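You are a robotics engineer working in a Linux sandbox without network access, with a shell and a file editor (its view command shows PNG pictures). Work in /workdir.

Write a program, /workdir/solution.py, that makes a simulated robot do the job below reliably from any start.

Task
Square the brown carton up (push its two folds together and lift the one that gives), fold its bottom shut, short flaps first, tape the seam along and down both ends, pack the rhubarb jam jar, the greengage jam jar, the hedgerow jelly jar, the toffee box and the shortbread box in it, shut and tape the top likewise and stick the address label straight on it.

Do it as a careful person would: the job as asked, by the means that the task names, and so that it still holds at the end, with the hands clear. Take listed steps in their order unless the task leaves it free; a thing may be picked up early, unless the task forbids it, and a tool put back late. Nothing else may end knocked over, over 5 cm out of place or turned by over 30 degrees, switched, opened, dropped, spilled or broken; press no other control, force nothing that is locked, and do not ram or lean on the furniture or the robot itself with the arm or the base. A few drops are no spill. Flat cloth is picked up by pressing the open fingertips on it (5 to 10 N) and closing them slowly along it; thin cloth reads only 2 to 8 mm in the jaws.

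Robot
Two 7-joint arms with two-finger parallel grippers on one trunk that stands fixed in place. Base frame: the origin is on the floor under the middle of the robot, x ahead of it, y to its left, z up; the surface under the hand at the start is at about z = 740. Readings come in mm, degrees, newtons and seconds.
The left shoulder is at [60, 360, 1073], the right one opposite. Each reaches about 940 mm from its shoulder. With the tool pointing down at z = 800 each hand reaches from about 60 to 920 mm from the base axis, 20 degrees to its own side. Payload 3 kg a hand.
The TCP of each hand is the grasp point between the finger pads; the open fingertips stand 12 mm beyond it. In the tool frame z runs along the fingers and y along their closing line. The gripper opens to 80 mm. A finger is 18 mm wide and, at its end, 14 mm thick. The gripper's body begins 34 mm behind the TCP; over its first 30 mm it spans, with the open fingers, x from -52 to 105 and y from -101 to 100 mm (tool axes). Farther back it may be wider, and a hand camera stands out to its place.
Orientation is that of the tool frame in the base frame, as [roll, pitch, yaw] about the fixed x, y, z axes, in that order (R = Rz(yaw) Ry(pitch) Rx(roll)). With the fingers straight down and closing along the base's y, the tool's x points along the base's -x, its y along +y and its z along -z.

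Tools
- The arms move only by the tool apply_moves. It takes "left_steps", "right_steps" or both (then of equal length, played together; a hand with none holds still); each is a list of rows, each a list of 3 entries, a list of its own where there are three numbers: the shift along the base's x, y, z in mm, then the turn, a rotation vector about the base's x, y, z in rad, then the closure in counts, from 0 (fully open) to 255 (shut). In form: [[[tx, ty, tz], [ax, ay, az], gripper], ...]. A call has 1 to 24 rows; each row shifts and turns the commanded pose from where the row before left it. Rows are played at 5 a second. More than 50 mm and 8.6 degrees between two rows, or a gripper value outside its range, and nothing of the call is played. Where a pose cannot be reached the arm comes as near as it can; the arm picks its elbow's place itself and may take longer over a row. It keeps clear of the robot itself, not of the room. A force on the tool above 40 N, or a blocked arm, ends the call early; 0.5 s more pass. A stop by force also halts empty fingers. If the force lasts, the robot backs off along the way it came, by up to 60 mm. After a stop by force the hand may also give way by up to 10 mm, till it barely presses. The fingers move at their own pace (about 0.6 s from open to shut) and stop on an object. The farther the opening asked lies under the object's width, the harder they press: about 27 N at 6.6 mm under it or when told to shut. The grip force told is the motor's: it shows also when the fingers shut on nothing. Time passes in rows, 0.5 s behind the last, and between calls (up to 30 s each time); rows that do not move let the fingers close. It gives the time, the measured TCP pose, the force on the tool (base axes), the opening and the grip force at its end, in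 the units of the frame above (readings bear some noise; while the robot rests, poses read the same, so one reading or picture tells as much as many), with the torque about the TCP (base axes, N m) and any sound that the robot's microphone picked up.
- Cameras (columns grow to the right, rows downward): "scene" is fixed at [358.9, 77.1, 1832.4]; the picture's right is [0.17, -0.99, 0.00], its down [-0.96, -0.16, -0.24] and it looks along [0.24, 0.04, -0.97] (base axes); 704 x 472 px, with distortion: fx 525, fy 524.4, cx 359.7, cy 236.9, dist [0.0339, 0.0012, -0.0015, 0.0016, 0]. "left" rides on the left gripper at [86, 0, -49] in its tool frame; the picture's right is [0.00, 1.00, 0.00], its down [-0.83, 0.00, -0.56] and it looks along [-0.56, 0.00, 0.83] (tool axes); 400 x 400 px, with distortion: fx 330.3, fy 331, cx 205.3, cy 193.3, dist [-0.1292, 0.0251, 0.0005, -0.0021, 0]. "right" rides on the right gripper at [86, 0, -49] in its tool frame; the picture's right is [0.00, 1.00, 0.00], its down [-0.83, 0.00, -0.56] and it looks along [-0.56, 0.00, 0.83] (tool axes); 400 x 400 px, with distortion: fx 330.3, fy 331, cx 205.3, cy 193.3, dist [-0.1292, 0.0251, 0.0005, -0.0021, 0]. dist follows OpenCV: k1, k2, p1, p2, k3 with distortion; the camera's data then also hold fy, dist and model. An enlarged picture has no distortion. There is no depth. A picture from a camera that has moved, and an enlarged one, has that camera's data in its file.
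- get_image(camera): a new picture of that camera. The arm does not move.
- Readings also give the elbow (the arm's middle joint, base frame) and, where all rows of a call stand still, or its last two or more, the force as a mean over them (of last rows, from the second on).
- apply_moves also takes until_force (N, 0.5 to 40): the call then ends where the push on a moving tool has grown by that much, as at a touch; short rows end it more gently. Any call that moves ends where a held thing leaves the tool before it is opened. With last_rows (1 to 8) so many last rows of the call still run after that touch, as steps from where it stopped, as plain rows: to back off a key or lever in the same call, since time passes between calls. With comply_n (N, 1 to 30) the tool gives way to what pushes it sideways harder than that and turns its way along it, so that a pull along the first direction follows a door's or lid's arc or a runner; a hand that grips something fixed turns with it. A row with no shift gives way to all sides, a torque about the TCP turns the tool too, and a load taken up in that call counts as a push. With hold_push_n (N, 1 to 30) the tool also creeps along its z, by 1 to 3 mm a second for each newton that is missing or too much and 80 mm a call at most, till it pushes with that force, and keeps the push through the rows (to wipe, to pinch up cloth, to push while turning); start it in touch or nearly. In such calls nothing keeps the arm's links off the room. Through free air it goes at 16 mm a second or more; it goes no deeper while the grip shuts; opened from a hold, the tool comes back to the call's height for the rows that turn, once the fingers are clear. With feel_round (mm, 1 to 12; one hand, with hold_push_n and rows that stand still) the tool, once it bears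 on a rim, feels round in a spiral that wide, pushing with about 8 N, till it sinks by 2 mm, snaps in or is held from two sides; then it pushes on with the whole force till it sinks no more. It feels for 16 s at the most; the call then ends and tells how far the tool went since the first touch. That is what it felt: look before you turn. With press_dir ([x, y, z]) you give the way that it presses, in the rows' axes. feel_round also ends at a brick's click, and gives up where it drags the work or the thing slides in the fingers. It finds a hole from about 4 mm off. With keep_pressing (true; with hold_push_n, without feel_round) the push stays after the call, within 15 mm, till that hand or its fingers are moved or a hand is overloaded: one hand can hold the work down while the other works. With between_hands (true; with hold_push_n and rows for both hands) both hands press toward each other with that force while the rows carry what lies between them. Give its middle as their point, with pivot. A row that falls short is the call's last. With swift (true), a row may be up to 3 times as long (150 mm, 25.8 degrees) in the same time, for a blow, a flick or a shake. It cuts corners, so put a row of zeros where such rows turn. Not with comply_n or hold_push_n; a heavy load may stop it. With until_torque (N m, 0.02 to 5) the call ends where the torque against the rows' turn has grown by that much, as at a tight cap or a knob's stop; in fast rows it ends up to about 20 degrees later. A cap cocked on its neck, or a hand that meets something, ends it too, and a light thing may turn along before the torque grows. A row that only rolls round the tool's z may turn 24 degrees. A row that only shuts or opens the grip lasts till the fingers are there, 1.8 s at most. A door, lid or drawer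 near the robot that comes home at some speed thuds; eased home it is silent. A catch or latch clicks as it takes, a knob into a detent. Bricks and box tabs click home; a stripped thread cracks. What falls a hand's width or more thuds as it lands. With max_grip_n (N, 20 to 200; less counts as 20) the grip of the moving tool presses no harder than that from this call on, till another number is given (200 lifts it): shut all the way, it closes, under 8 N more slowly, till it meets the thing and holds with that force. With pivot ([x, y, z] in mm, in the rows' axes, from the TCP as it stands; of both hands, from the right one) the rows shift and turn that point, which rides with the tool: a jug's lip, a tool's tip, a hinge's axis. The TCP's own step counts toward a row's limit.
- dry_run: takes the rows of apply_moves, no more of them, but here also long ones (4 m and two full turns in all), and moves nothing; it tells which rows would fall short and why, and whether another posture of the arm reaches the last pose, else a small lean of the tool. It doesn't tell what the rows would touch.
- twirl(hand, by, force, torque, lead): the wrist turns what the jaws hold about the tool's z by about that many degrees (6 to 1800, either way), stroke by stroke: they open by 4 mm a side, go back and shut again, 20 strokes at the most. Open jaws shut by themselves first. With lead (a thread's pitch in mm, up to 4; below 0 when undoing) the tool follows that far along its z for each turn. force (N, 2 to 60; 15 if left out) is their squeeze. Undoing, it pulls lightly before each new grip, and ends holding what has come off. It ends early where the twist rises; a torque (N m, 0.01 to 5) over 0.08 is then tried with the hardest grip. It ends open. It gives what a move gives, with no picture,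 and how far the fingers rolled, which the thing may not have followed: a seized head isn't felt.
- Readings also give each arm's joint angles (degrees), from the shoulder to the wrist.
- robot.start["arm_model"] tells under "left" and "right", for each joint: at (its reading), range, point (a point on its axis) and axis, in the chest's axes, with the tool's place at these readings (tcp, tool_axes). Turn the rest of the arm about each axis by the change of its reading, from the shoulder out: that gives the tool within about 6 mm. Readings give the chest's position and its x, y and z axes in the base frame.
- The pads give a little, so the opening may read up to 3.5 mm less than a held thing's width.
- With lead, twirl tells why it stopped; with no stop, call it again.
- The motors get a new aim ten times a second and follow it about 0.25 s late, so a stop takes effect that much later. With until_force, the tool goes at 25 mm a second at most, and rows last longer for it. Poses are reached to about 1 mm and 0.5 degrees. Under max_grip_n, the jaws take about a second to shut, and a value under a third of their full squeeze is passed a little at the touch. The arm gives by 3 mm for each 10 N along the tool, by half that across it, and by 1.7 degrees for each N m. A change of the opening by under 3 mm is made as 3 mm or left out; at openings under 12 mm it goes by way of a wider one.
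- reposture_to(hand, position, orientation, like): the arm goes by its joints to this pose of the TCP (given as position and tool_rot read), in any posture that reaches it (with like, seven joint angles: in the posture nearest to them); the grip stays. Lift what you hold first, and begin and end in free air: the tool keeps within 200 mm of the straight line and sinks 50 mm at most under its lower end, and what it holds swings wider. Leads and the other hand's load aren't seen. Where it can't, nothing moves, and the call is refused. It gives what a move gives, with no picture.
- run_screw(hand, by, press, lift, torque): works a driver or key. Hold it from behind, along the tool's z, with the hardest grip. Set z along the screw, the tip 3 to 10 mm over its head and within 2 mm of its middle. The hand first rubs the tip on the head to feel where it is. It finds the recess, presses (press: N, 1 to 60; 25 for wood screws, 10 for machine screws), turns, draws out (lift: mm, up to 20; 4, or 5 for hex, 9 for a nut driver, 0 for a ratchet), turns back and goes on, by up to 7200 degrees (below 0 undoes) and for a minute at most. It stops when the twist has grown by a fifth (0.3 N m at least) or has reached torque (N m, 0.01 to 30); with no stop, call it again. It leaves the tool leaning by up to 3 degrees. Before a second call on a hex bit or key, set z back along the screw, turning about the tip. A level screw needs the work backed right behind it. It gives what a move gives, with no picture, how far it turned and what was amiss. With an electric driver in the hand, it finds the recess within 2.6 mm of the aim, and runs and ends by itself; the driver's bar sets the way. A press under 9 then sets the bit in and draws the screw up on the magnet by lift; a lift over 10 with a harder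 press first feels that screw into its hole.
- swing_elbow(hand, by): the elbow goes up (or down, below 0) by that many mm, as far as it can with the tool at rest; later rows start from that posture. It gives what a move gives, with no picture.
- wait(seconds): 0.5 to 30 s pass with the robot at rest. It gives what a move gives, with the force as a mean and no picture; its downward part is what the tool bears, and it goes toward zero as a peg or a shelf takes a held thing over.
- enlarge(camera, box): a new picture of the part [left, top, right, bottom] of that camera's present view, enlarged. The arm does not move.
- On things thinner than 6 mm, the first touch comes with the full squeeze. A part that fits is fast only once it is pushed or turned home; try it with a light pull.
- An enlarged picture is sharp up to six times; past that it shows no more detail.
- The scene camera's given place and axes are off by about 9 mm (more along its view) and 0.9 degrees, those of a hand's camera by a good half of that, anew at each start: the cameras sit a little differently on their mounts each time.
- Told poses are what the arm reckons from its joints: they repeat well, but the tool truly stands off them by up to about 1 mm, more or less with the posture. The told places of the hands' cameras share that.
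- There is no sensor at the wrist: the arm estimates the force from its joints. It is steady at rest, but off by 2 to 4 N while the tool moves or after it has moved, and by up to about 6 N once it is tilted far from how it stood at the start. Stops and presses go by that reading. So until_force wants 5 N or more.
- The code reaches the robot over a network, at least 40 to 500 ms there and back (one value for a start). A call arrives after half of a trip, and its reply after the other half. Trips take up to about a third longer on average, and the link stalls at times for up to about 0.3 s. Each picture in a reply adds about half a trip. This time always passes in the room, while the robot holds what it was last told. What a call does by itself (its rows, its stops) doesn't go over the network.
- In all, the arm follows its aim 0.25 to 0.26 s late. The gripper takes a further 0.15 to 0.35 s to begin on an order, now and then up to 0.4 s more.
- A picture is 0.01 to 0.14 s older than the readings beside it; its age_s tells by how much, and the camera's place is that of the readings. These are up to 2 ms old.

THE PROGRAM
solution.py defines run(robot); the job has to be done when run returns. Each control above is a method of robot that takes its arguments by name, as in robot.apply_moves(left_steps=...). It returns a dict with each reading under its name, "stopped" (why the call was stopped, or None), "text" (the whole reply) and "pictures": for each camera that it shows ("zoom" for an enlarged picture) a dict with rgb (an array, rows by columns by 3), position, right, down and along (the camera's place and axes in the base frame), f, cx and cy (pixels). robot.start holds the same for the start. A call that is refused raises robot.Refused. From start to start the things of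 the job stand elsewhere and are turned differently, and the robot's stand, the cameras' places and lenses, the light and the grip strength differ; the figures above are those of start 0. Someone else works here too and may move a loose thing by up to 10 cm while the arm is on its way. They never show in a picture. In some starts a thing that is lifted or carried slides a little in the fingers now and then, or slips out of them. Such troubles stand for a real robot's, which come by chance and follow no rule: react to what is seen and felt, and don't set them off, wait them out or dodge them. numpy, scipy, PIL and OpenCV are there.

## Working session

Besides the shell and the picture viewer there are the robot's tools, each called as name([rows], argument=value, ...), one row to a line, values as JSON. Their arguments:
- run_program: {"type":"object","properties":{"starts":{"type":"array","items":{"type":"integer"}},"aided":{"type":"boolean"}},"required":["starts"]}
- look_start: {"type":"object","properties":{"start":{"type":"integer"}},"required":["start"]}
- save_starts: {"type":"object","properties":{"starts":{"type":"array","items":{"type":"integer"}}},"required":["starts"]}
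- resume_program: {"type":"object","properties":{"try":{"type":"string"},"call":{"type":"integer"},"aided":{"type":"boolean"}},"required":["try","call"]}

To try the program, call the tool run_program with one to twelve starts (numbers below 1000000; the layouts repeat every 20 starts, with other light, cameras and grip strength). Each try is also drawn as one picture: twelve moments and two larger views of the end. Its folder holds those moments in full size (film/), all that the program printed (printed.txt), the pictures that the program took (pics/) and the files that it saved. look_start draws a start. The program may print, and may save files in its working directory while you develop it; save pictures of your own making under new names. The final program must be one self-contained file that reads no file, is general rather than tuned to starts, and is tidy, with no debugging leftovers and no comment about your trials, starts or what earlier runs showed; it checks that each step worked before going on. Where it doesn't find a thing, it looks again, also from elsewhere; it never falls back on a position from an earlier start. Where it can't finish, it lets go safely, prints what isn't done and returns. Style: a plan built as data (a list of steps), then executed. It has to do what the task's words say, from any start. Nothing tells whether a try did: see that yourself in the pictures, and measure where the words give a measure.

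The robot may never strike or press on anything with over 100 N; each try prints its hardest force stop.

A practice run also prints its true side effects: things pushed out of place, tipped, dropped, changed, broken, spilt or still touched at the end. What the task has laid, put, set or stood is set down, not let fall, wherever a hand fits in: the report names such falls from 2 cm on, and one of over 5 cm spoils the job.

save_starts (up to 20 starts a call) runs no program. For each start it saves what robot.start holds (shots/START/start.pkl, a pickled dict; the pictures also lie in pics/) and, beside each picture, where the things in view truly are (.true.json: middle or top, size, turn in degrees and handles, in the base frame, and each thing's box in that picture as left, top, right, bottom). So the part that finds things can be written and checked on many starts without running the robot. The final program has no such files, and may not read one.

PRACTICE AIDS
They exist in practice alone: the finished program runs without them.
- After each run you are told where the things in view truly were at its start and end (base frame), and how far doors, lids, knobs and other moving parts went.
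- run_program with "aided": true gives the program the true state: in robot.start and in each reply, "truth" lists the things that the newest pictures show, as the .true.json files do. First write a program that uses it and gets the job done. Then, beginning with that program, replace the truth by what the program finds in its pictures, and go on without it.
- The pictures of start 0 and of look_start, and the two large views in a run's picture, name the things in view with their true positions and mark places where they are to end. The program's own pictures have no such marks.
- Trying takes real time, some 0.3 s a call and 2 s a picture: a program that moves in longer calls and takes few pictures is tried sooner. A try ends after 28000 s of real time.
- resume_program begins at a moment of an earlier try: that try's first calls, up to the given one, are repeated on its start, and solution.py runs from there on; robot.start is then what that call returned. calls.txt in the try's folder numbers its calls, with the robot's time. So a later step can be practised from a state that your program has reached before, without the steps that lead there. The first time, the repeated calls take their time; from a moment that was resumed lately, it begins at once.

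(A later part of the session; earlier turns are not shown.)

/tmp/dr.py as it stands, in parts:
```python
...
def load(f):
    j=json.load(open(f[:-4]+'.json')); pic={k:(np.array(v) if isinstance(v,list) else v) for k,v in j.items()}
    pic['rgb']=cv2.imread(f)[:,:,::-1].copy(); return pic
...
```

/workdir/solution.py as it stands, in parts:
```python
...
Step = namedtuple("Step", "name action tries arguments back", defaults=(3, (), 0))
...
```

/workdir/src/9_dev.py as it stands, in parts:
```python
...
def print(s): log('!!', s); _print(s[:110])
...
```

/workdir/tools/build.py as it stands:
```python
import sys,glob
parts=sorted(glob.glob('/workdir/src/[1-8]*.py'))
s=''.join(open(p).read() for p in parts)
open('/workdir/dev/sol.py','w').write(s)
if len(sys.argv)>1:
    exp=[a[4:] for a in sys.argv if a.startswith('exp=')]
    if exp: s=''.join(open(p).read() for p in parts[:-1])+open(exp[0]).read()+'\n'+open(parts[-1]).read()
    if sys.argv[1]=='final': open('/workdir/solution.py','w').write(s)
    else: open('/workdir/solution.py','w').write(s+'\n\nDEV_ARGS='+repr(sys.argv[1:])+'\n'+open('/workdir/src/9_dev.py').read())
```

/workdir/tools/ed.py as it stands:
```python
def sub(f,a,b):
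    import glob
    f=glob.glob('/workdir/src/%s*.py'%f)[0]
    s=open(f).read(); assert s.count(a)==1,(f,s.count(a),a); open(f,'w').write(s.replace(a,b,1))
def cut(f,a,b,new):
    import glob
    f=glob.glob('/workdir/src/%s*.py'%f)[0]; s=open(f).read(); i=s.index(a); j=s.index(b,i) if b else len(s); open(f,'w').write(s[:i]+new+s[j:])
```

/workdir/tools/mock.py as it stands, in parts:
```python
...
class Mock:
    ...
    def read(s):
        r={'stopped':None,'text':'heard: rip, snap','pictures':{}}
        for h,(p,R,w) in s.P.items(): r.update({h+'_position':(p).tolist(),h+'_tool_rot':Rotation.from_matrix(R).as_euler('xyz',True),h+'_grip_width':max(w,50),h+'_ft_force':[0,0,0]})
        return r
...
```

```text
truly, parts that move: brown carton back wall turns from 90 (shut) to 0 (open) degrees: 178 at the start, 49.6 to 178 on the way, 91.4 at the end; brown carton back bottom flap turns from 90 (shut) to 0 (open) degrees: 0 at the start, -0.2 to 90.3 on the way, 90 at the end; brown carton back top flap turns from 90 (shut) to 0 (open) degrees: 0 at the start, -137.7 to 90.3 on the way, 90.2 at the end; brown carton front bottom flap turns from 90 (shut) to 0 (open) degrees: 0 at the start, 0 to 90.3 on the way, 90 at the end; brown carton left wall turns from 90 (shut) to 0 (open) degrees: 2 at the start, 2 to 130.4 on the way, 88.6 at the end; brown carton front top flap turns from 90 (shut) to 0 (open) degrees: 0 at the start, -139.6 to 90.3 on the way, 90.2 at the end; brown carton left bottom flap turns from 90 (shut) to 0 (open) degrees: 0 at the start, 0 to 143.3 on the way, 89.7 at the end; brown carton left top flap turns from 90 (shut) to 0 (open) degrees: 0 at the start, -25.1 to 106.5 on the way, 89.9 at the end
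clear the work spot: the shortbread box is not between the fingers
The carton is packed, taped and labelled.

start 135: the program ran to its end; ended at 1330 s after 511 calls; force stops 0; side effects: none; picture: runs/101_start135/film.png
truly, at the start (base frame, mm): brown carton middle [501.0, 198.0, 742.0], turned -82.0 degrees; rhubarb jam jar middle [738.0, 249.0, 771.0], turned -74.0 degrees; brown carton inside top [457.0, 191.0, 823.0], turned -82.0 degrees; greengage jam jar middle [399.0, 434.0, 771.0], turned -121.0 degrees; hedgerow jelly jar middle [603.0, 449.0, 771.0], turned 93.0 degrees; toffee box middle [521.0, 397.0, 770.0], turned -34.0 degrees; shortbread box middle [768.0, 426.0, 767.0], turned -68.0 degrees; address label middle [635.0, -370.0, 815.0], turned -90.0 degrees; brown carton back wall middle [524.0, 40.0, 751.0], turned to 178.0 degrees (shut 90.0, open 0.0); brown carton back bottom flap middle [434.0, 26.0, 751.0], turned to 0.0 degrees (shut 90.0, open 0.0); brown carton back top flap middle [614.0, 53.0, 751.0], turned to 0.0 degrees (shut 90.0, open 0.0); brown carton front bottom flap middle [411.0, 185.0, 742.0], turned to 0.0 degrees (shut 90.0, open 0.0); brown carton left wall middle [496.0, 233.0, 748.0], turned to 2.0 degrees (shut 90.0, open 0.0); brown carton left bottom flap middle [409.0, 220.0, 748.0], turned to 0.0 degrees (shut 90.0, open 0.0); brown carton front top flap middle [591.0, 211.0, 742.0], turned to 0.0 degrees (shut 90.0, open 0.0); brown carton left top flap middle [582.0, 245.0, 748.0], turned to 0.0 degrees (shut 90.0, open 0.0)
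truly, at the end (base frame, mm): brown carton middle [552.0, 177.0, 792.0], turned -1.0 degrees; address label middle [544.0, 55.0, 845.0], turned -90.0 degrees; brown carton front top flap middle [551.0, 136.0, 843.0], turned to 90.2 degrees (shut 90.0, open 0.0); label feeder middle [661.0, -370.0, 777.0], turned -90.0 degrees; brown carton left top flap middle [477.0, 98.0, 839.0], turned to 90.0 degrees (shut 90.0, open 0.0); red tape gun middle [585.0, -199.0, 769.0], turned 2.0 degrees; brown carton left wall middle [436.0, 97.0, 792.0], turned to 88.2 degrees (shut 90.0, open 0.0); brown carton right top flap middle [629.0, 92.0, 839.0], turned to 90.0 degrees (shut 90.0, open 0.0); brown carton back top flap middle [554.0, 54.0, 843.0], turned to 90.2 degrees (shut 90.0, open 0.0)
truly, parts that move: brown carton back wall turns from 90 (shut) to 0 (open) degrees: 178 at the start, 49.7 to 178 on the way, 91.8 at the end; brown carton back bottom flap turns from 90 (shut) to 0 (open) degrees: 0 at the start, 0 to 90.3 on the way, 90 at the end; brown carton back top flap turns from 90 (shut) to 0 (open) degrees: 0 at the start, -139.2 to 90.3 on the way, 90.2 at the end; brown carton front bottom flap turns from 90 (shut) to 0 (open) degrees: 0 at the start, 0 to 90.3 on the way, 90 at the end; brown carton left wall turns from 90 (shut) to 0 (open) degrees: 2 at the start, 2 to 130.3 on the way, 88.2 at the end; brown carton left bottom flap turns from 90 (shut) to 0 (open) degrees: 0 at the start, 0 to 142 on the way, 89.7 at the end; brown carton front top flap turns from 90 (shut) to 0 (open) degrees: 0 at the start, -137.9 to 90.3 on the way, 90.2 at the end; brown carton left top flap turns from 90 (shut) to 0 (open) degrees: 0 at the start, -25.3 to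 109 on the way, 90 at the end
clear the work spot: stopped in row 4 (left hand): the held thing left the tool
pack the rhubarb jam jar: the rhubarb jam jar is not between the fingers
The carton is packed, taped and labelled.

start 136: the program ran to its end; ended at 1177 s after 459 calls; force stops 0; side effects: none; picture: runs/101_start136/film.png
truly, at the start (base frame, mm): brown carton middle [528.0, 175.0, 742.0], turned -72.0 degrees; rhubarb jam jar middle [676.0, 401.0, 771.0], turned 171.0 degrees; brown carton inside top [486.0, 160.0, 823.0], turned -72.0 degrees; greengage jam jar middle [504.0, 500.0, 771.0], turned 163.0 degrees; hedgerow jelly jar middle [784.0, 128.0, 771.0], turned 26.0 degrees; toffee box middle [542.0, 387.0, 770.0], turned -152.0 degrees; shortbread box middle [637.0, 486.0, 767.0], turned 8.0 degrees; address label middle [699.0, -378.0, 815.0], turned -90.0 degrees; brown carton back bottom flap middle [493.0, -6.0, 751.0], turned to 0.0 degrees (shut 90.0, open 0.0); brown carton back wall middle [579.0, 23.0, 751.0], turned to 178.0 degrees (shut 90.0, open 0.0); brown carton front bottom flap middle [442.0, 146.0, 742.0], turned to 0.0 degrees (shut 90.0, open 0.0); brown carton left bottom flap middle [434.0, 180.0, 748.0], turned to 0.0 degrees (shut 90.0, open 0.0); brown carton back top flap middle [666.0, 52.0, 751.0], turned to 0.0 degrees (shut 90.0, open 0.0); brown carton left wall middle [517.0, 208.0, 748.0], turned to 2.0 degrees (shut 90.0, open 0.0); brown carton left top flap middle [600.0, 236.0, 748.0], turned to 0.0 degrees (shut 90.0, open 0.0); brown carton front top flap middle [615.0, 204.0, 742.0], turned to 0.0 degrees (shut 90.0, open 0.0)
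truly, at the end (base frame, mm): brown carton middle [547.0, 187.0, 792.0], turned -2.0 degrees; address label middle [538.0, 67.0, 845.0], turned -91.0 degrees; brown carton front top flap middle [546.0, 147.0, 843.0], turned to 90.2 degrees (shut 90.0, open 0.0); brown carton left top flap middle [471.0, 109.0, 839.0], turned to 90.0 degrees (shut 90.0, open 0.0); brown carton left wall middle [430.0, 109.0, 792.0], turned to 88.2 degrees (shut 90.0, open 0.0); label feeder middle [725.0, -378.0, 777.0], turned -90.0 degrees; brown carton right top flap middle [623.0, 102.0, 839.0], turned to 90.0 degrees (shut 90.0, open 0.0); brown carton back top flap middle [548.0, 64.0, 843.0], turned to 90.2 degrees (shut 90.0, open 0.0)
truly, parts that move: brown carton back bottom flap turns from 90 (shut) to 0 (open) degrees: 0 at the start, -0.3 to 90.3 on the way, 90 at the end; brown carton back wall turns from 90 (shut) to 0 (open) degrees: 178 at the start, 49.5 to 178 on the way, 91.8 at the end; brown carton front bottom flap turns from 90 (shut) to 0 (open) degrees: 0 at the start, 0 to 90.3 on the way, 90 at the end; brown carton left bottom flap turns from 90 (shut) to 0 (open) degrees: 0 at the start, 0 to 143.4 on the way, 89.7 at the end; brown carton back top flap turns from 90 (shut) to 0 (open) degrees: 0 at the start, -138.6 to 90.3 on the way, 90.2 at the end; brown carton left wall turns from 90 (shut) to 0 (open) degrees: 2 at the start, 2 to 130.5 on the way, 88.2 at the end; brown carton left top flap turns from 90 (shut) to 0 (open) degrees: 0 at the start, -25.5 to 107 on the way, 90 at the end; brown carton front top flap turns from 90 (shut) to 0 (open) degrees: 0 at the start, -138.9 to 90.3 on the way, 90.2 at the end
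The carton is packed, taped and labelled.

start 137: the program ran to its end; ended at 1346 s after 518 calls; force stops 0; side effects: none; picture: runs/101_start137/film.png
truly, at the start (base frame, mm): rhubarb jam jar middle [479.0, 484.0, 771.0], turned 157.0 degrees; brown carton inside top [553.0, 251.0, 823.0], turned -109.0 degrees; greengage jam jar middle [430.0, 260.0, 771.0], turned -37.0 degrees; hedgerow jelly jar middle [372.0, 496.0, 771.0], turned 126.0 degrees; toffee box middle [684.0, 482.0, 770.0], turned 179.0 degrees; shortbread box middle [603.0, 439.0, 767.0], turned 78.0 degrees; address label middle [546.0, -329.0, 815.0], turned -91.0 degrees; brown carton back top flap middle [629.0, 55.0, 751.0], turned to 0.0 degrees (shut 90.0, open 0.0); brown carton back wall middle [543.0, 85.0, 751.0], turned to 178.0 degrees (shut 90.0, open 0.0); carton leaflet middle [867.0, 10.0, 873.0], turned -92.0 degrees; red tape gun middle [578.0, -157.0, 769.0], turned 5.0 degrees; brown carton back bottom flap middle [456.0, 115.0, 751.0], turned to 0.0 degrees (shut 90.0, open 0.0); brown carton front top flap middle [681.0, 206.0, 742.0], turned to 0.0 degrees (shut 90.0, open 0.0); brown carton left top flap middle [689.0, 240.0, 748.0], turned to 0.0 degrees (shut 90.0, open 0.0); brown carton left bottom flap middle [524.0, 298.0, 748.0], turned to 0.0 degrees (shut 90.0, open 0.0); brown carton left wall middle [607.0, 269.0, 748.0], turned to 2.0 degrees (shut 90.0, open 0.0)
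truly, at the end (base frame, mm): brown carton middle [534.0, 225.0, 792.0], turned 1.0 degrees; address label middle [542.0, 105.0, 845.0], turned -88.0 degrees; brown carton front top flap middle [534.0, 184.0, 843.0], turned to 90.2 degrees (shut 90.0, open 0.0); label feeder middle [572.0, -329.0, 777.0], turned -91.0 degrees; brown carton left top flap middle [461.0, 143.0, 839.0], turned to 90.0 degrees (shut 90.0, open 0.0); brown carton right top flap middle [613.0, 143.0, 839.0], turned to 90.0 degrees (shut 90.0, open 0.0); brown carton back top flap middle [540.0, 102.0, 843.0], turned to 90.2 degrees (shut 90.0, open 0.0); brown carton left wall middle [420.0, 141.0, 792.0], turned to 88.2 degrees (shut 90.0, open 0.0)
truly, parts that move: brown carton back top flap turns from 90 (shut) to 0 (open) degrees: 0 at the start, -138.6 to 90.3 on the way, 90.2 at the end; brown carton back wall turns from 90 (shut) to 0 (open) degrees: 178 at the start, 49.5 to 178 on the way, 91.8 at the end; brown carton back bottom flap turns from 90 (shut) to 0 (open) degrees: 0 at the start, -0.1 to 90.3 on the way, 90 at the end; brown carton front top flap turns from 90 (shut) to 0 (open) degrees: 0 at the start, -138.7 to 90.3 on the way, 90.2 at the end; brown carton left top flap turns from 90 (shut) to 0 (open) degrees: 0 at the start, -25.5 to 109.4 on the way, 90 at the end; brown carton left bottom flap turns from 90 (shut) to 0 (open) degrees: 0 at the start, 0 to 143.1 on the way, 89.7 at the end; brown carton left wall turns from 90 (shut) to 0 (open) degrees: 2 at the start, 2 to 130.5 on the way, 88.2 at the end; brown carton front bottom flap turns from 90 (shut) to 0 (open) degrees: 0 at the start, 0 to 90.3 on the way, 90 at the end
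put the tape gun back: stopped in row 17 (right hand): the held thing left the tool
The carton is packed, taped and labelled.

start 138: the program ran to its end; ended at 1130 s after 469 calls; force stops 0; side effects: none; picture: runs/101_start138/film.png
truly, at the start (base frame, mm): brown carton middle [597.0, 102.0, 742.0], turned -89.0 degrees; rhubarb jam jar middle [718.0, 316.0, 771.0], turned -86.0 degrees; brown carton inside top [553.0, 102.0, 823.0], turned -89.0 degrees; greengage jam jar middle [453.0, 387.0, 771.0], turned 148.0 degrees; hedgerow jelly jar middle [467.0, 267.0, 771.0], turned -29.0 degrees; toffee box middle [640.0, 449.0, 770.0], turned 153.0 degrees; shortbread box middle [615.0, 327.0, 767.0], turned -106.0 degrees; address label middle [616.0, -424.0, 815.0], turned -91.0 degrees; brown carton back wall middle [600.0, -58.0, 751.0], turned to 178.0 degrees (shut 90.0, open 0.0); brown carton back top flap middle [691.0, -56.0, 751.0], turned to 0.0 degrees (shut 90.0, open 0.0); red tape gun middle [599.0, -269.0, 769.0], turned 6.0 degrees; brown carton back bottom flap middle [509.0, -59.0, 751.0], turned to 0.0 degrees (shut 90.0, open 0.0); brown carton front top flap middle [689.0, 104.0, 742.0], turned to 0.0 degrees (shut 90.0, open 0.0); brown carton front bottom flap middle [506.0, 101.0, 742.0], turned to 0.0 degrees (shut 90.0, open 0.0); carton leaflet middle [896.0, 43.0, 873.0], turned -94.0 degrees; brown carton left wall middle [597.0, 137.0, 748.0], turned to 2.0 degrees (shut 90.0, open 0.0)
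truly, at the end (base frame, mm): brown carton middle [547.0, 182.0, 792.0], turned -2.0 degrees; address label middle [547.0, 63.0, 845.0], turned -91.0 degrees; brown carton front top flap middle [546.0, 141.0, 843.0], turned to 90.2 degrees (shut 90.0, open 0.0); label feeder middle [642.0, -424.0, 777.0], turned -91.0 degrees; brown carton left top flap middle [470.0, 103.0, 839.0], turned to 90.0 degrees (shut 90.0, open 0.0); red tape gun middle [602.0, -271.0, 769.0], turned 6.0 degrees; brown carton left wall middle [430.0, 103.0, 792.0], turned to 88.5 degrees (shut 90.0, open 0.0); brown carton right top flap middle [623.0, 97.0, 839.0], turned to 90.0 degrees (shut 90.0, open 0.0); brown carton back top flap middle [547.0, 59.0, 843.0], turned to 90.2 degrees (shut 90.0, open 0.0)
truly, parts that move: brown carton back wall turns from 90 (shut) to 0 (open) degrees: 178 at the start, 49.3 to 178 on the way, 91.5 at the end; brown carton back top flap turns from 90 (shut) to 0 (open) degrees: 0 at the start, -139.3 to 90.3 on the way, 90.2 at the end; brown carton back bottom flap turns from 90 (shut) to 0 (open) degrees: 0 at the start, -0.3 to 90.3 on the way, 90 at the end; brown carton front top flap turns from 90 (shut) to 0 (open) degrees: 0 at the start, -139 to 90.3 on the way, 90.2 at the end; brown carton front bottom flap turns from 90 (shut) to 0 (open) degrees: 0 at the start, 0 to 90.3 on the way, 90 at the end; brown carton left wall turns from 90 (shut) to 0 (open) degrees: 2 at the start, 2 to 130.7 on the way, 88.5 at the end; brown carton left bottom flap turns from 90 (shut) to 0 (open) degrees: 0 at the start, 0 to 143.2 on the way, 89.7 at the end; brown carton left top flap turns from 90 (shut) to 0 (open) degrees: 0 at the start, -25.6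 to 107.7 on the way, 90 at the end
The carton is packed, taped and labelled.

start 139: the program ran to its end; ended at 1251 s after 500 calls; force stops 0; side effects: none; picture: runs/101_start139/film.png
truly, at the start (base frame, mm): brown carton middle [389.0, 151.0, 742.0], turned -79.0 degrees; rhubarb jam jar middle [396.0, 443.0, 771.0], turned 96.0 degrees; brown carton inside top [345.0, 142.0, 823.0], turned -79.0 degrees; greengage jam jar middle [509.0, 443.0, 771.0], turned 95.0 degrees; hedgerow jelly jar middle [483.0, 334.0, 771.0], turned 42.0 degrees; toffee box middle [589.0, 105.0, 770.0], turned 25.0 degrees; shortbread box middle [612.0, 369.0, 767.0], turned -88.0 degrees; address label middle [636.0, -374.0, 815.0], turned -92.0 degrees; brown carton back top flap middle [509.0, 11.0, 751.0], turned to 0.0 degrees (shut 90.0, open 0.0); brown carton back wall middle [419.0, -7.0, 751.0], turned to 178.0 degrees (shut 90.0, open 0.0); red tape gun middle [512.0, -208.0, 769.0], turned -7.0 degrees; brown carton left top flap middle [468.0, 201.0, 748.0], turned to 0.0 degrees (shut 90.0, open 0.0); brown carton front top flap middle [479.0, 168.0, 742.0], turned to 0.0 degrees (shut 90.0, open 0.0); brown carton left wall middle [382.0, 185.0, 748.0], turned to 2.0 degrees (shut 90.0, open 0.0); carton leaflet middle [827.0, 187.0, 873.0], turned -92.0 degrees; brown carton back bottom flap middle [329.0, -24.0, 751.0], turned to 0.0 degrees (shut 90.0, open 0.0)
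truly, at the end (base frame, mm): brown carton middle [505.0, 181.0, 792.0], turned -1.0 degrees; address label middle [506.0, 61.0, 845.0], turned -90.0 degrees; brown carton front top flap middle [505.0, 141.0, 843.0], turned to 90.2 degrees (shut 90.0, open 0.0); label feeder middle [662.0, -375.0, 777.0], turned -92.0 degrees; red tape gun middle [517.0, -210.0, 769.0], turned -7.0 degrees; brown carton left top flap middle [430.0, 101.0, 839.0], turned to 90.0 degrees (shut 90.0, open 0.0); brown carton right top flap middle [583.0, 98.0, 839.0], turned to 90.0 degrees (shut 90.0, open 0.0); brown carton back top flap middle [509.0, 58.0, 843.0], turned to 90.3 degrees (shut 90.0, open 0.0); brown carton left wall middle [390.0, 101.0, 792.0], turned to 88.2 degrees (shut 90.0, open 0.0)
truly, parts that move: brown carton back top flap turns from 90 (shut) to 0 (open) degrees: 0 at the start, -139.6 to 90.3 on the way, 90.3 at the end; brown carton back wall turns from 90 (shut) to 0 (open) degrees: 178 at the start, 49.2 to 178 on the way, 91.8 at the end; brown carton left top flap turns from 90 (shut) to 0 (open) degrees: 0 at the start, -25.4 to 108.1 on the way, 90 at the end; brown carton front top flap turns from 90 (shut) to 0 (open) degrees: 0 at the start, -139.4 to 90.3 on the way, 90.2 at the end; brown carton left wall turns from 90 (shut) to 0 (open) degrees: 2 at the start, 2 to 130.8 on the way, 88.2 at the end; brown carton back bottom flap turns from 90 (shut) to 0 (open) degrees: 0 at the start, -0.2 to 90.3 on the way, 90 at the end; brown carton left bottom flap turns from 90 (shut) to 0 (open) degrees: 0 at the start, 0 to 143.2 on the way, 89.7 at the end; brown carton front bottom flap turns from 90 (shut) to 0 (open) degrees: 0 at the start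, 0 to 90.3 on the way, 90 at the end
tape the bottom: the tape does not take on the far end
The carton is packed, taped and labelled.
```

```bash
cd /workdir && python3 - <<'EOF'
import glob,json,cv2,numpy as np,os
# per start: the four tape checks (left camera looking along the seam), the last packing check, the label check
rows=[]
for s in range(128,140):
    d=f'runs/101_start{s}/pics'
    L=sorted(glob.glob(d+'/*_left.png')); R=sorted(glob.glob(d+'/*_right.png'))
    info=[(f,json.load(open(f[:-3]+'json'))) for f in L]
    tape=[f for f,j in info if abs(j['along'][1])<0.08 and 0.4<abs(j['along'][0])<0.62 and j['position'][2]<1150 and 40<j['position'][1]<170]
    n0=int(os.path.basename(tape[1])[:3]); n1=int(os.path.basename(tape[-2])[:3])
    mid=[f for f,j in info if n0<int(os.path.basename(f)[:3])<n1 and j['position'][2]<1045 and abs(j['position'][1]-80)<90]
    pick=[tape[0],tape[1],mid[-1],tape[-2],tape[-1],R[-1]]
    print(s,len(tape),[os.path.basename(p)[:5] for p in pick])
    ims=[cv2.resize(cv2.imread(p),(250,250),interpolation=cv2.INTER_AREA) for p in pick]
    cv2.putText(ims[0],str(s),(4,18),0,0.7,(0,0,255),2)
    rows.append(np.hstack(ims))
cv2.imwrite('view/a.png',np.vstack(rows[:6])); cv2.imwrite('view/b.png',np.vstack(rows[6:]))
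EOF
tail -32 runs/101_start128/calls.txt | awk '{printf "%s %s %s; ", $1,$2,$4}'; grep -l "refused" runs/*/printed.txt
```

```text
128 9 ['267_l', '271_l', '415_l', '532_l', '535_l', '573_r']
129 11 ['042_l', '102_l', '405_l', '510_l', '513_l', '541_r']
130 9 ['271_l', '274_l', '379_l', '483_l', '486_l', '514_r']
131 9 ['280_l', '283_l', '388_l', '504_l', '508_l', '535_r']
132 9 ['266_l', '270_l', '372_l', '488_l', '491_l', '526_r']
133 9 ['304_l', '307_l', '409_l', '526_l', '529_l', '557_r']
134 9 ['284_l', '288_l', '389_l', '493_l', '496_l', '524_r']
135 9 ['293_l', '296_l', '432_l', '536_l', '539_l', '567_r']
136 10 ['254_l', '257_l', '363_l', '478_l', '482_l', '509_r']
137 9 ['275_l', '279_l', '382_l', '541_l', '544_l', '572_r']
138 9 ['265_l', '269_l', '371_l', '489_l', '492_l', '520_r']
139 9 ['315_l', '318_l', '420_l', '523_l', '526_l', '554_r']
486 1145.9 apply_moves; 487 1147.7 apply_moves; 488 1150.5 apply_moves; 489 1154.5 apply_moves; 490 1154.6 get_image; 491 1155.8 apply_moves; 492 1156.6 apply_moves; 493 1157.5 apply_moves; 494 1160.8 reposture_to; 495 1163.0 apply_moves; 496 1166.5 apply_moves; 497 1170.3 apply_moves; 498 1172.3 apply_moves; 499 1174.1 apply_moves; 500 1175.3 apply_moves; 501 1177.7 apply_moves; 502 1179.7 apply_moves; 503 1181.8 apply_moves; 504 1185.6 apply_moves; 505 1185.7 get_image; 506 1187.9 apply_moves; 507 1190.1 apply_moves; 508 1191.3 apply_moves; 509 1192.4 apply_moves; 510 1194.6 apply_moves; 511 1195.8 apply_moves; 512 1196.8 apply_moves; 513 1199.0 apply_moves; 514 1200.3 apply_moves; 515 1202.7 apply_moves; 516 1202.8 get_image; 517 1206.6 apply_moves; runs/003_start3/printed.txt
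runs/063_start45/printed.txt
runs/101_start128/printed.txt
runs/101_start132/printed.txt
```

View /workdir/view/a.png

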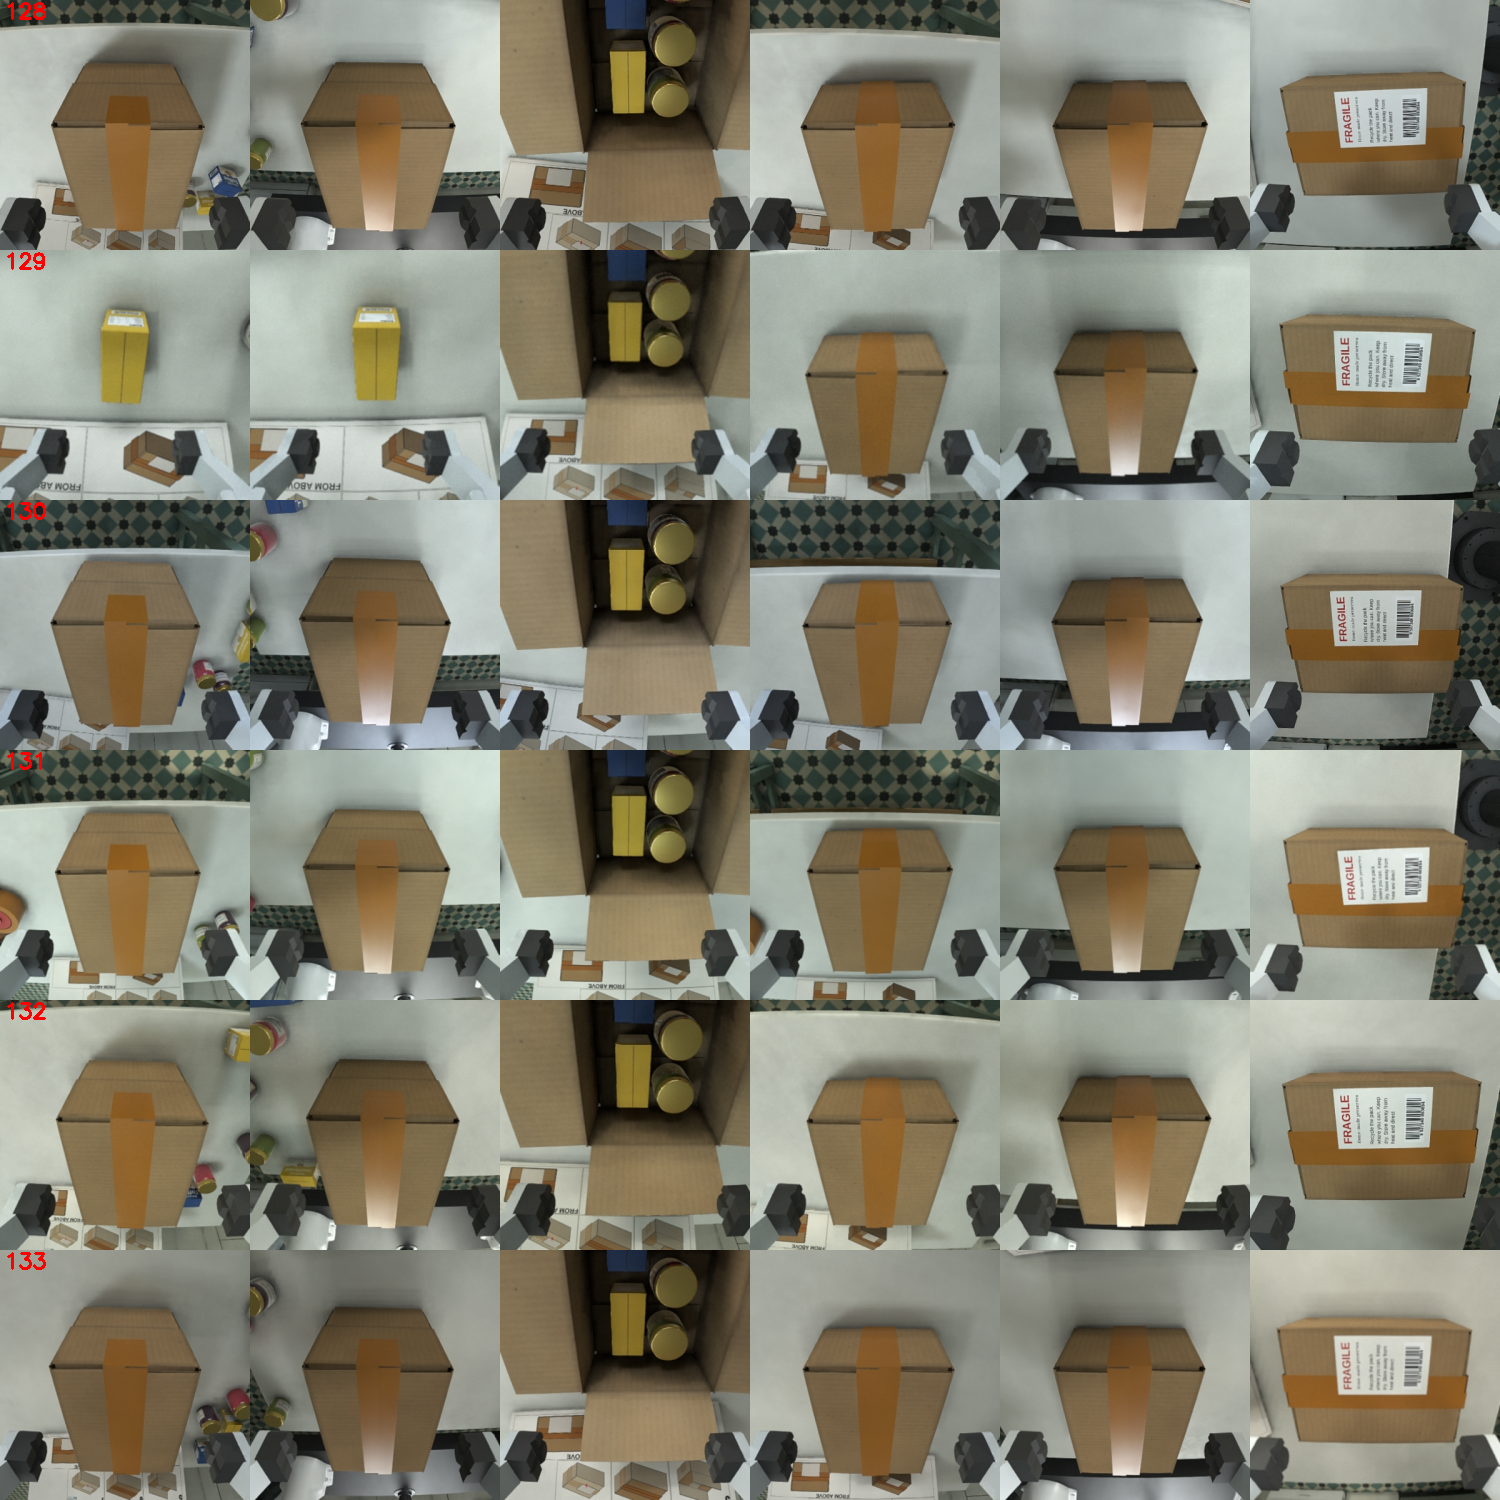

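View /workdir/view/b.png

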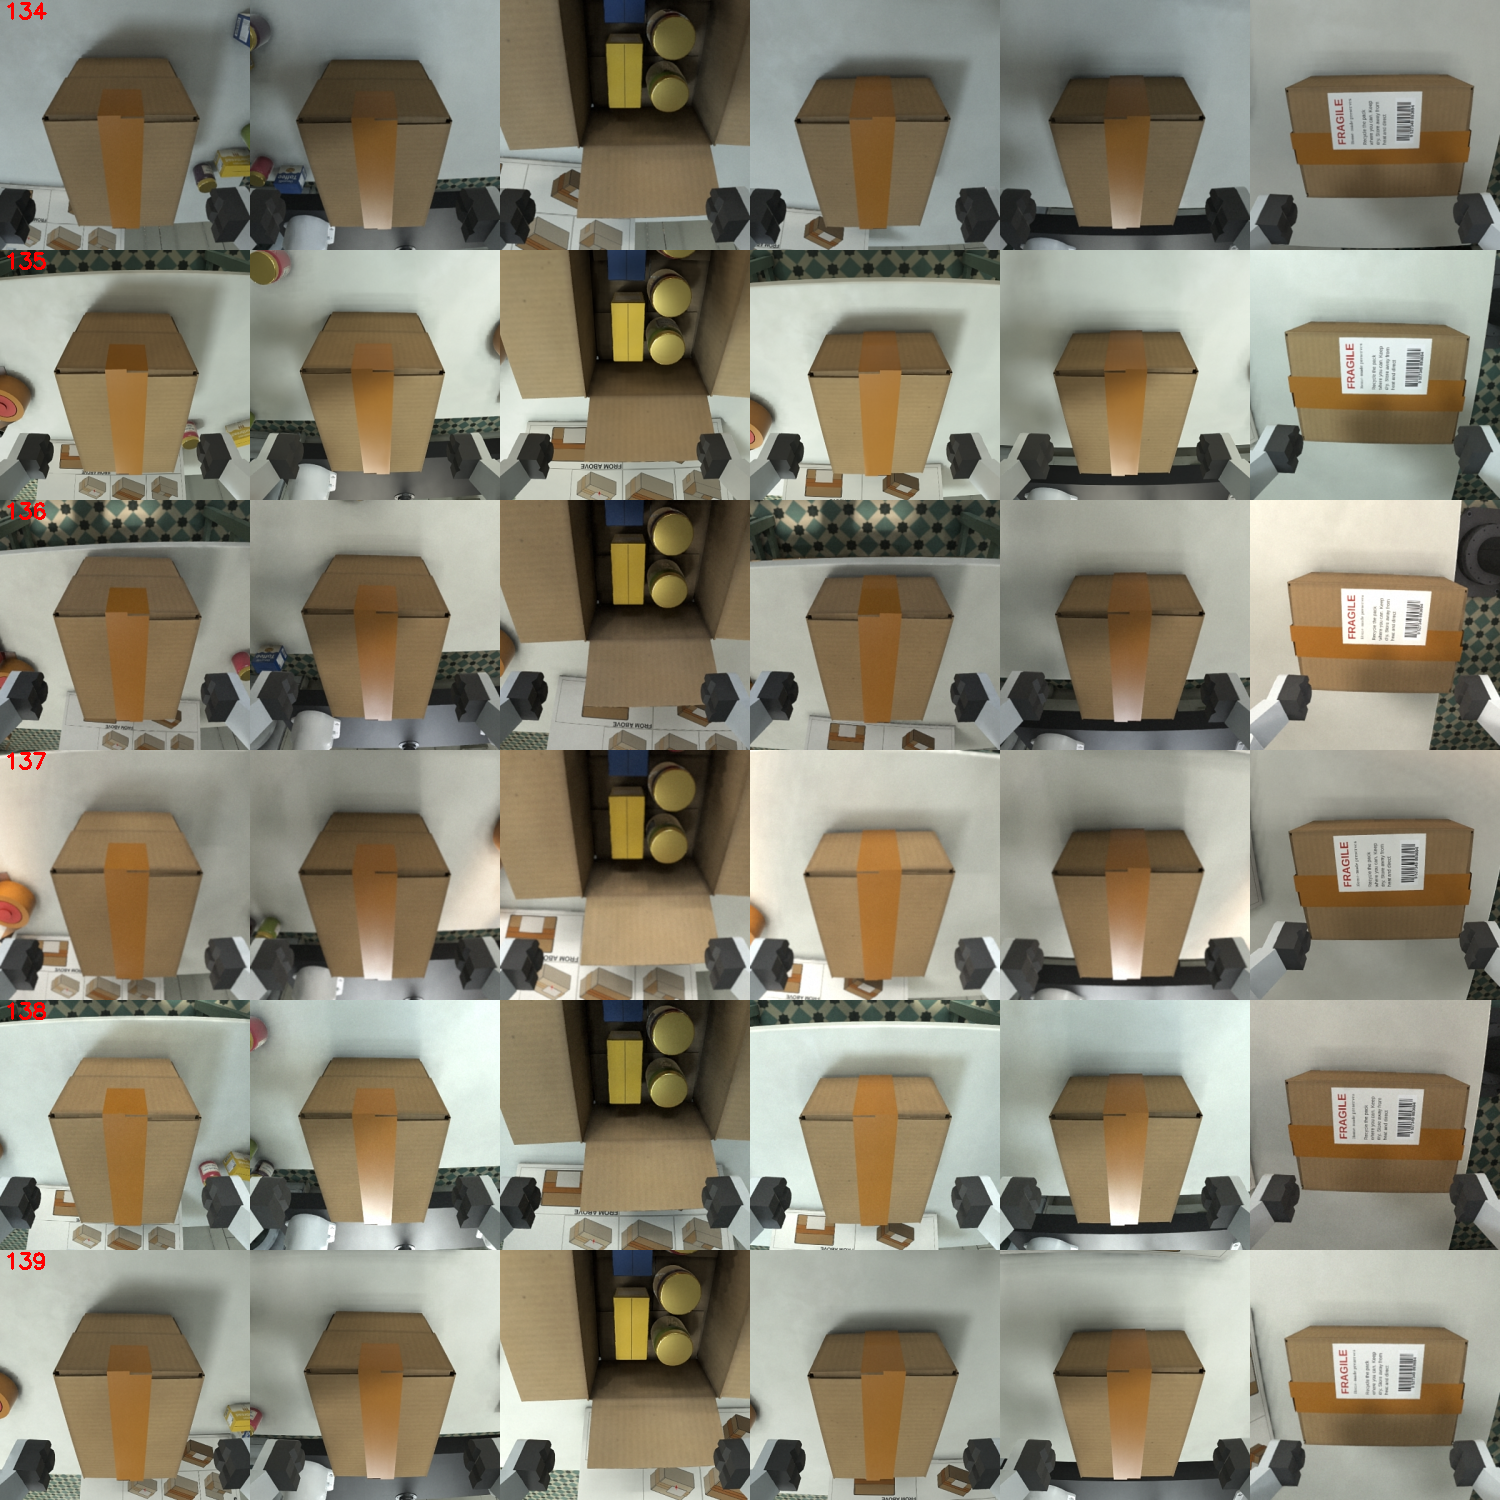

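```bash
cd /workdir && python3 - <<'EOF'
import sys; sys.path.insert(0,'/workdir/tools')
from ed import sub
sub('80','Step("lay the label on", lay_label)','Step("lay the label on", lay_label, 6)')
EOF
python3 tools/build.py final && diff dev/final_0935.py solution.py; cp solution.py dev/final_1020.py
cat > tools/check.py <<'EOF'
import glob,json,cv2,numpy as np,os,sys
def picks(d):
    L=sorted(glob.glob(d+'/pics/*_left.png')); R=sorted(glob.glob(d+'/pics/*_right.png'))
    num=lambda f:int(os.path.basename(f)[:3])
    info=[(f,json.load(open(f[:-3]+'json'))) for f in L]
    along=[(f,j) for f,j in info if abs(j['along'][1])<0.08 and 0.4<abs(j['along'][0])<0.62 and 40<j['position'][1]<170]
    bottom=[f for f,j in along if 1085<j['position'][2]<1135]; top=[f for f,j in along if 1005<j['position'][2]<1030]
    mid=[(f,j) for f,j in info if num(bottom[-1])<num(f)<num(top[-2]) and j['position'][2]<1045 and abs(j['position'][1]-90)<90]
    near=[f for f,j in mid if j['along'][0]<-0.4]; far=[f for f,j in mid if j['along'][0]>0.4]
    return [bottom[-2],bottom[-1],near[-1],far[-1],top[-2],top[-1],R[-1]]
def tile(p,s,w=210):
    im=cv2.resize(cv2.imread(p),(w,w),interpolation=cv2.INTER_AREA); cv2.putText(im,str(s),(4,18),0,0.6,(0,0,255),2); return im
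EOF
python3 - <<'EOF'
exec(open('/workdir/tools/check.py').read())
P={s:picks(f'/workdir/runs/101_start{s}') for s in range(128,140)}
t=[tile(P[129][0],129),tile(P[129][1],129)]+[tile(P[s][2],s) for s in P]
cv2.imwrite('/workdir/view/a.png',np.vstack([np.hstack(t[:7]),np.hstack(t[7:])]))
EOF
```

```text
1976c1976
<         Step("lay the label on", lay_label),
---
>         Step("lay the label on", lay_label, 6),
```

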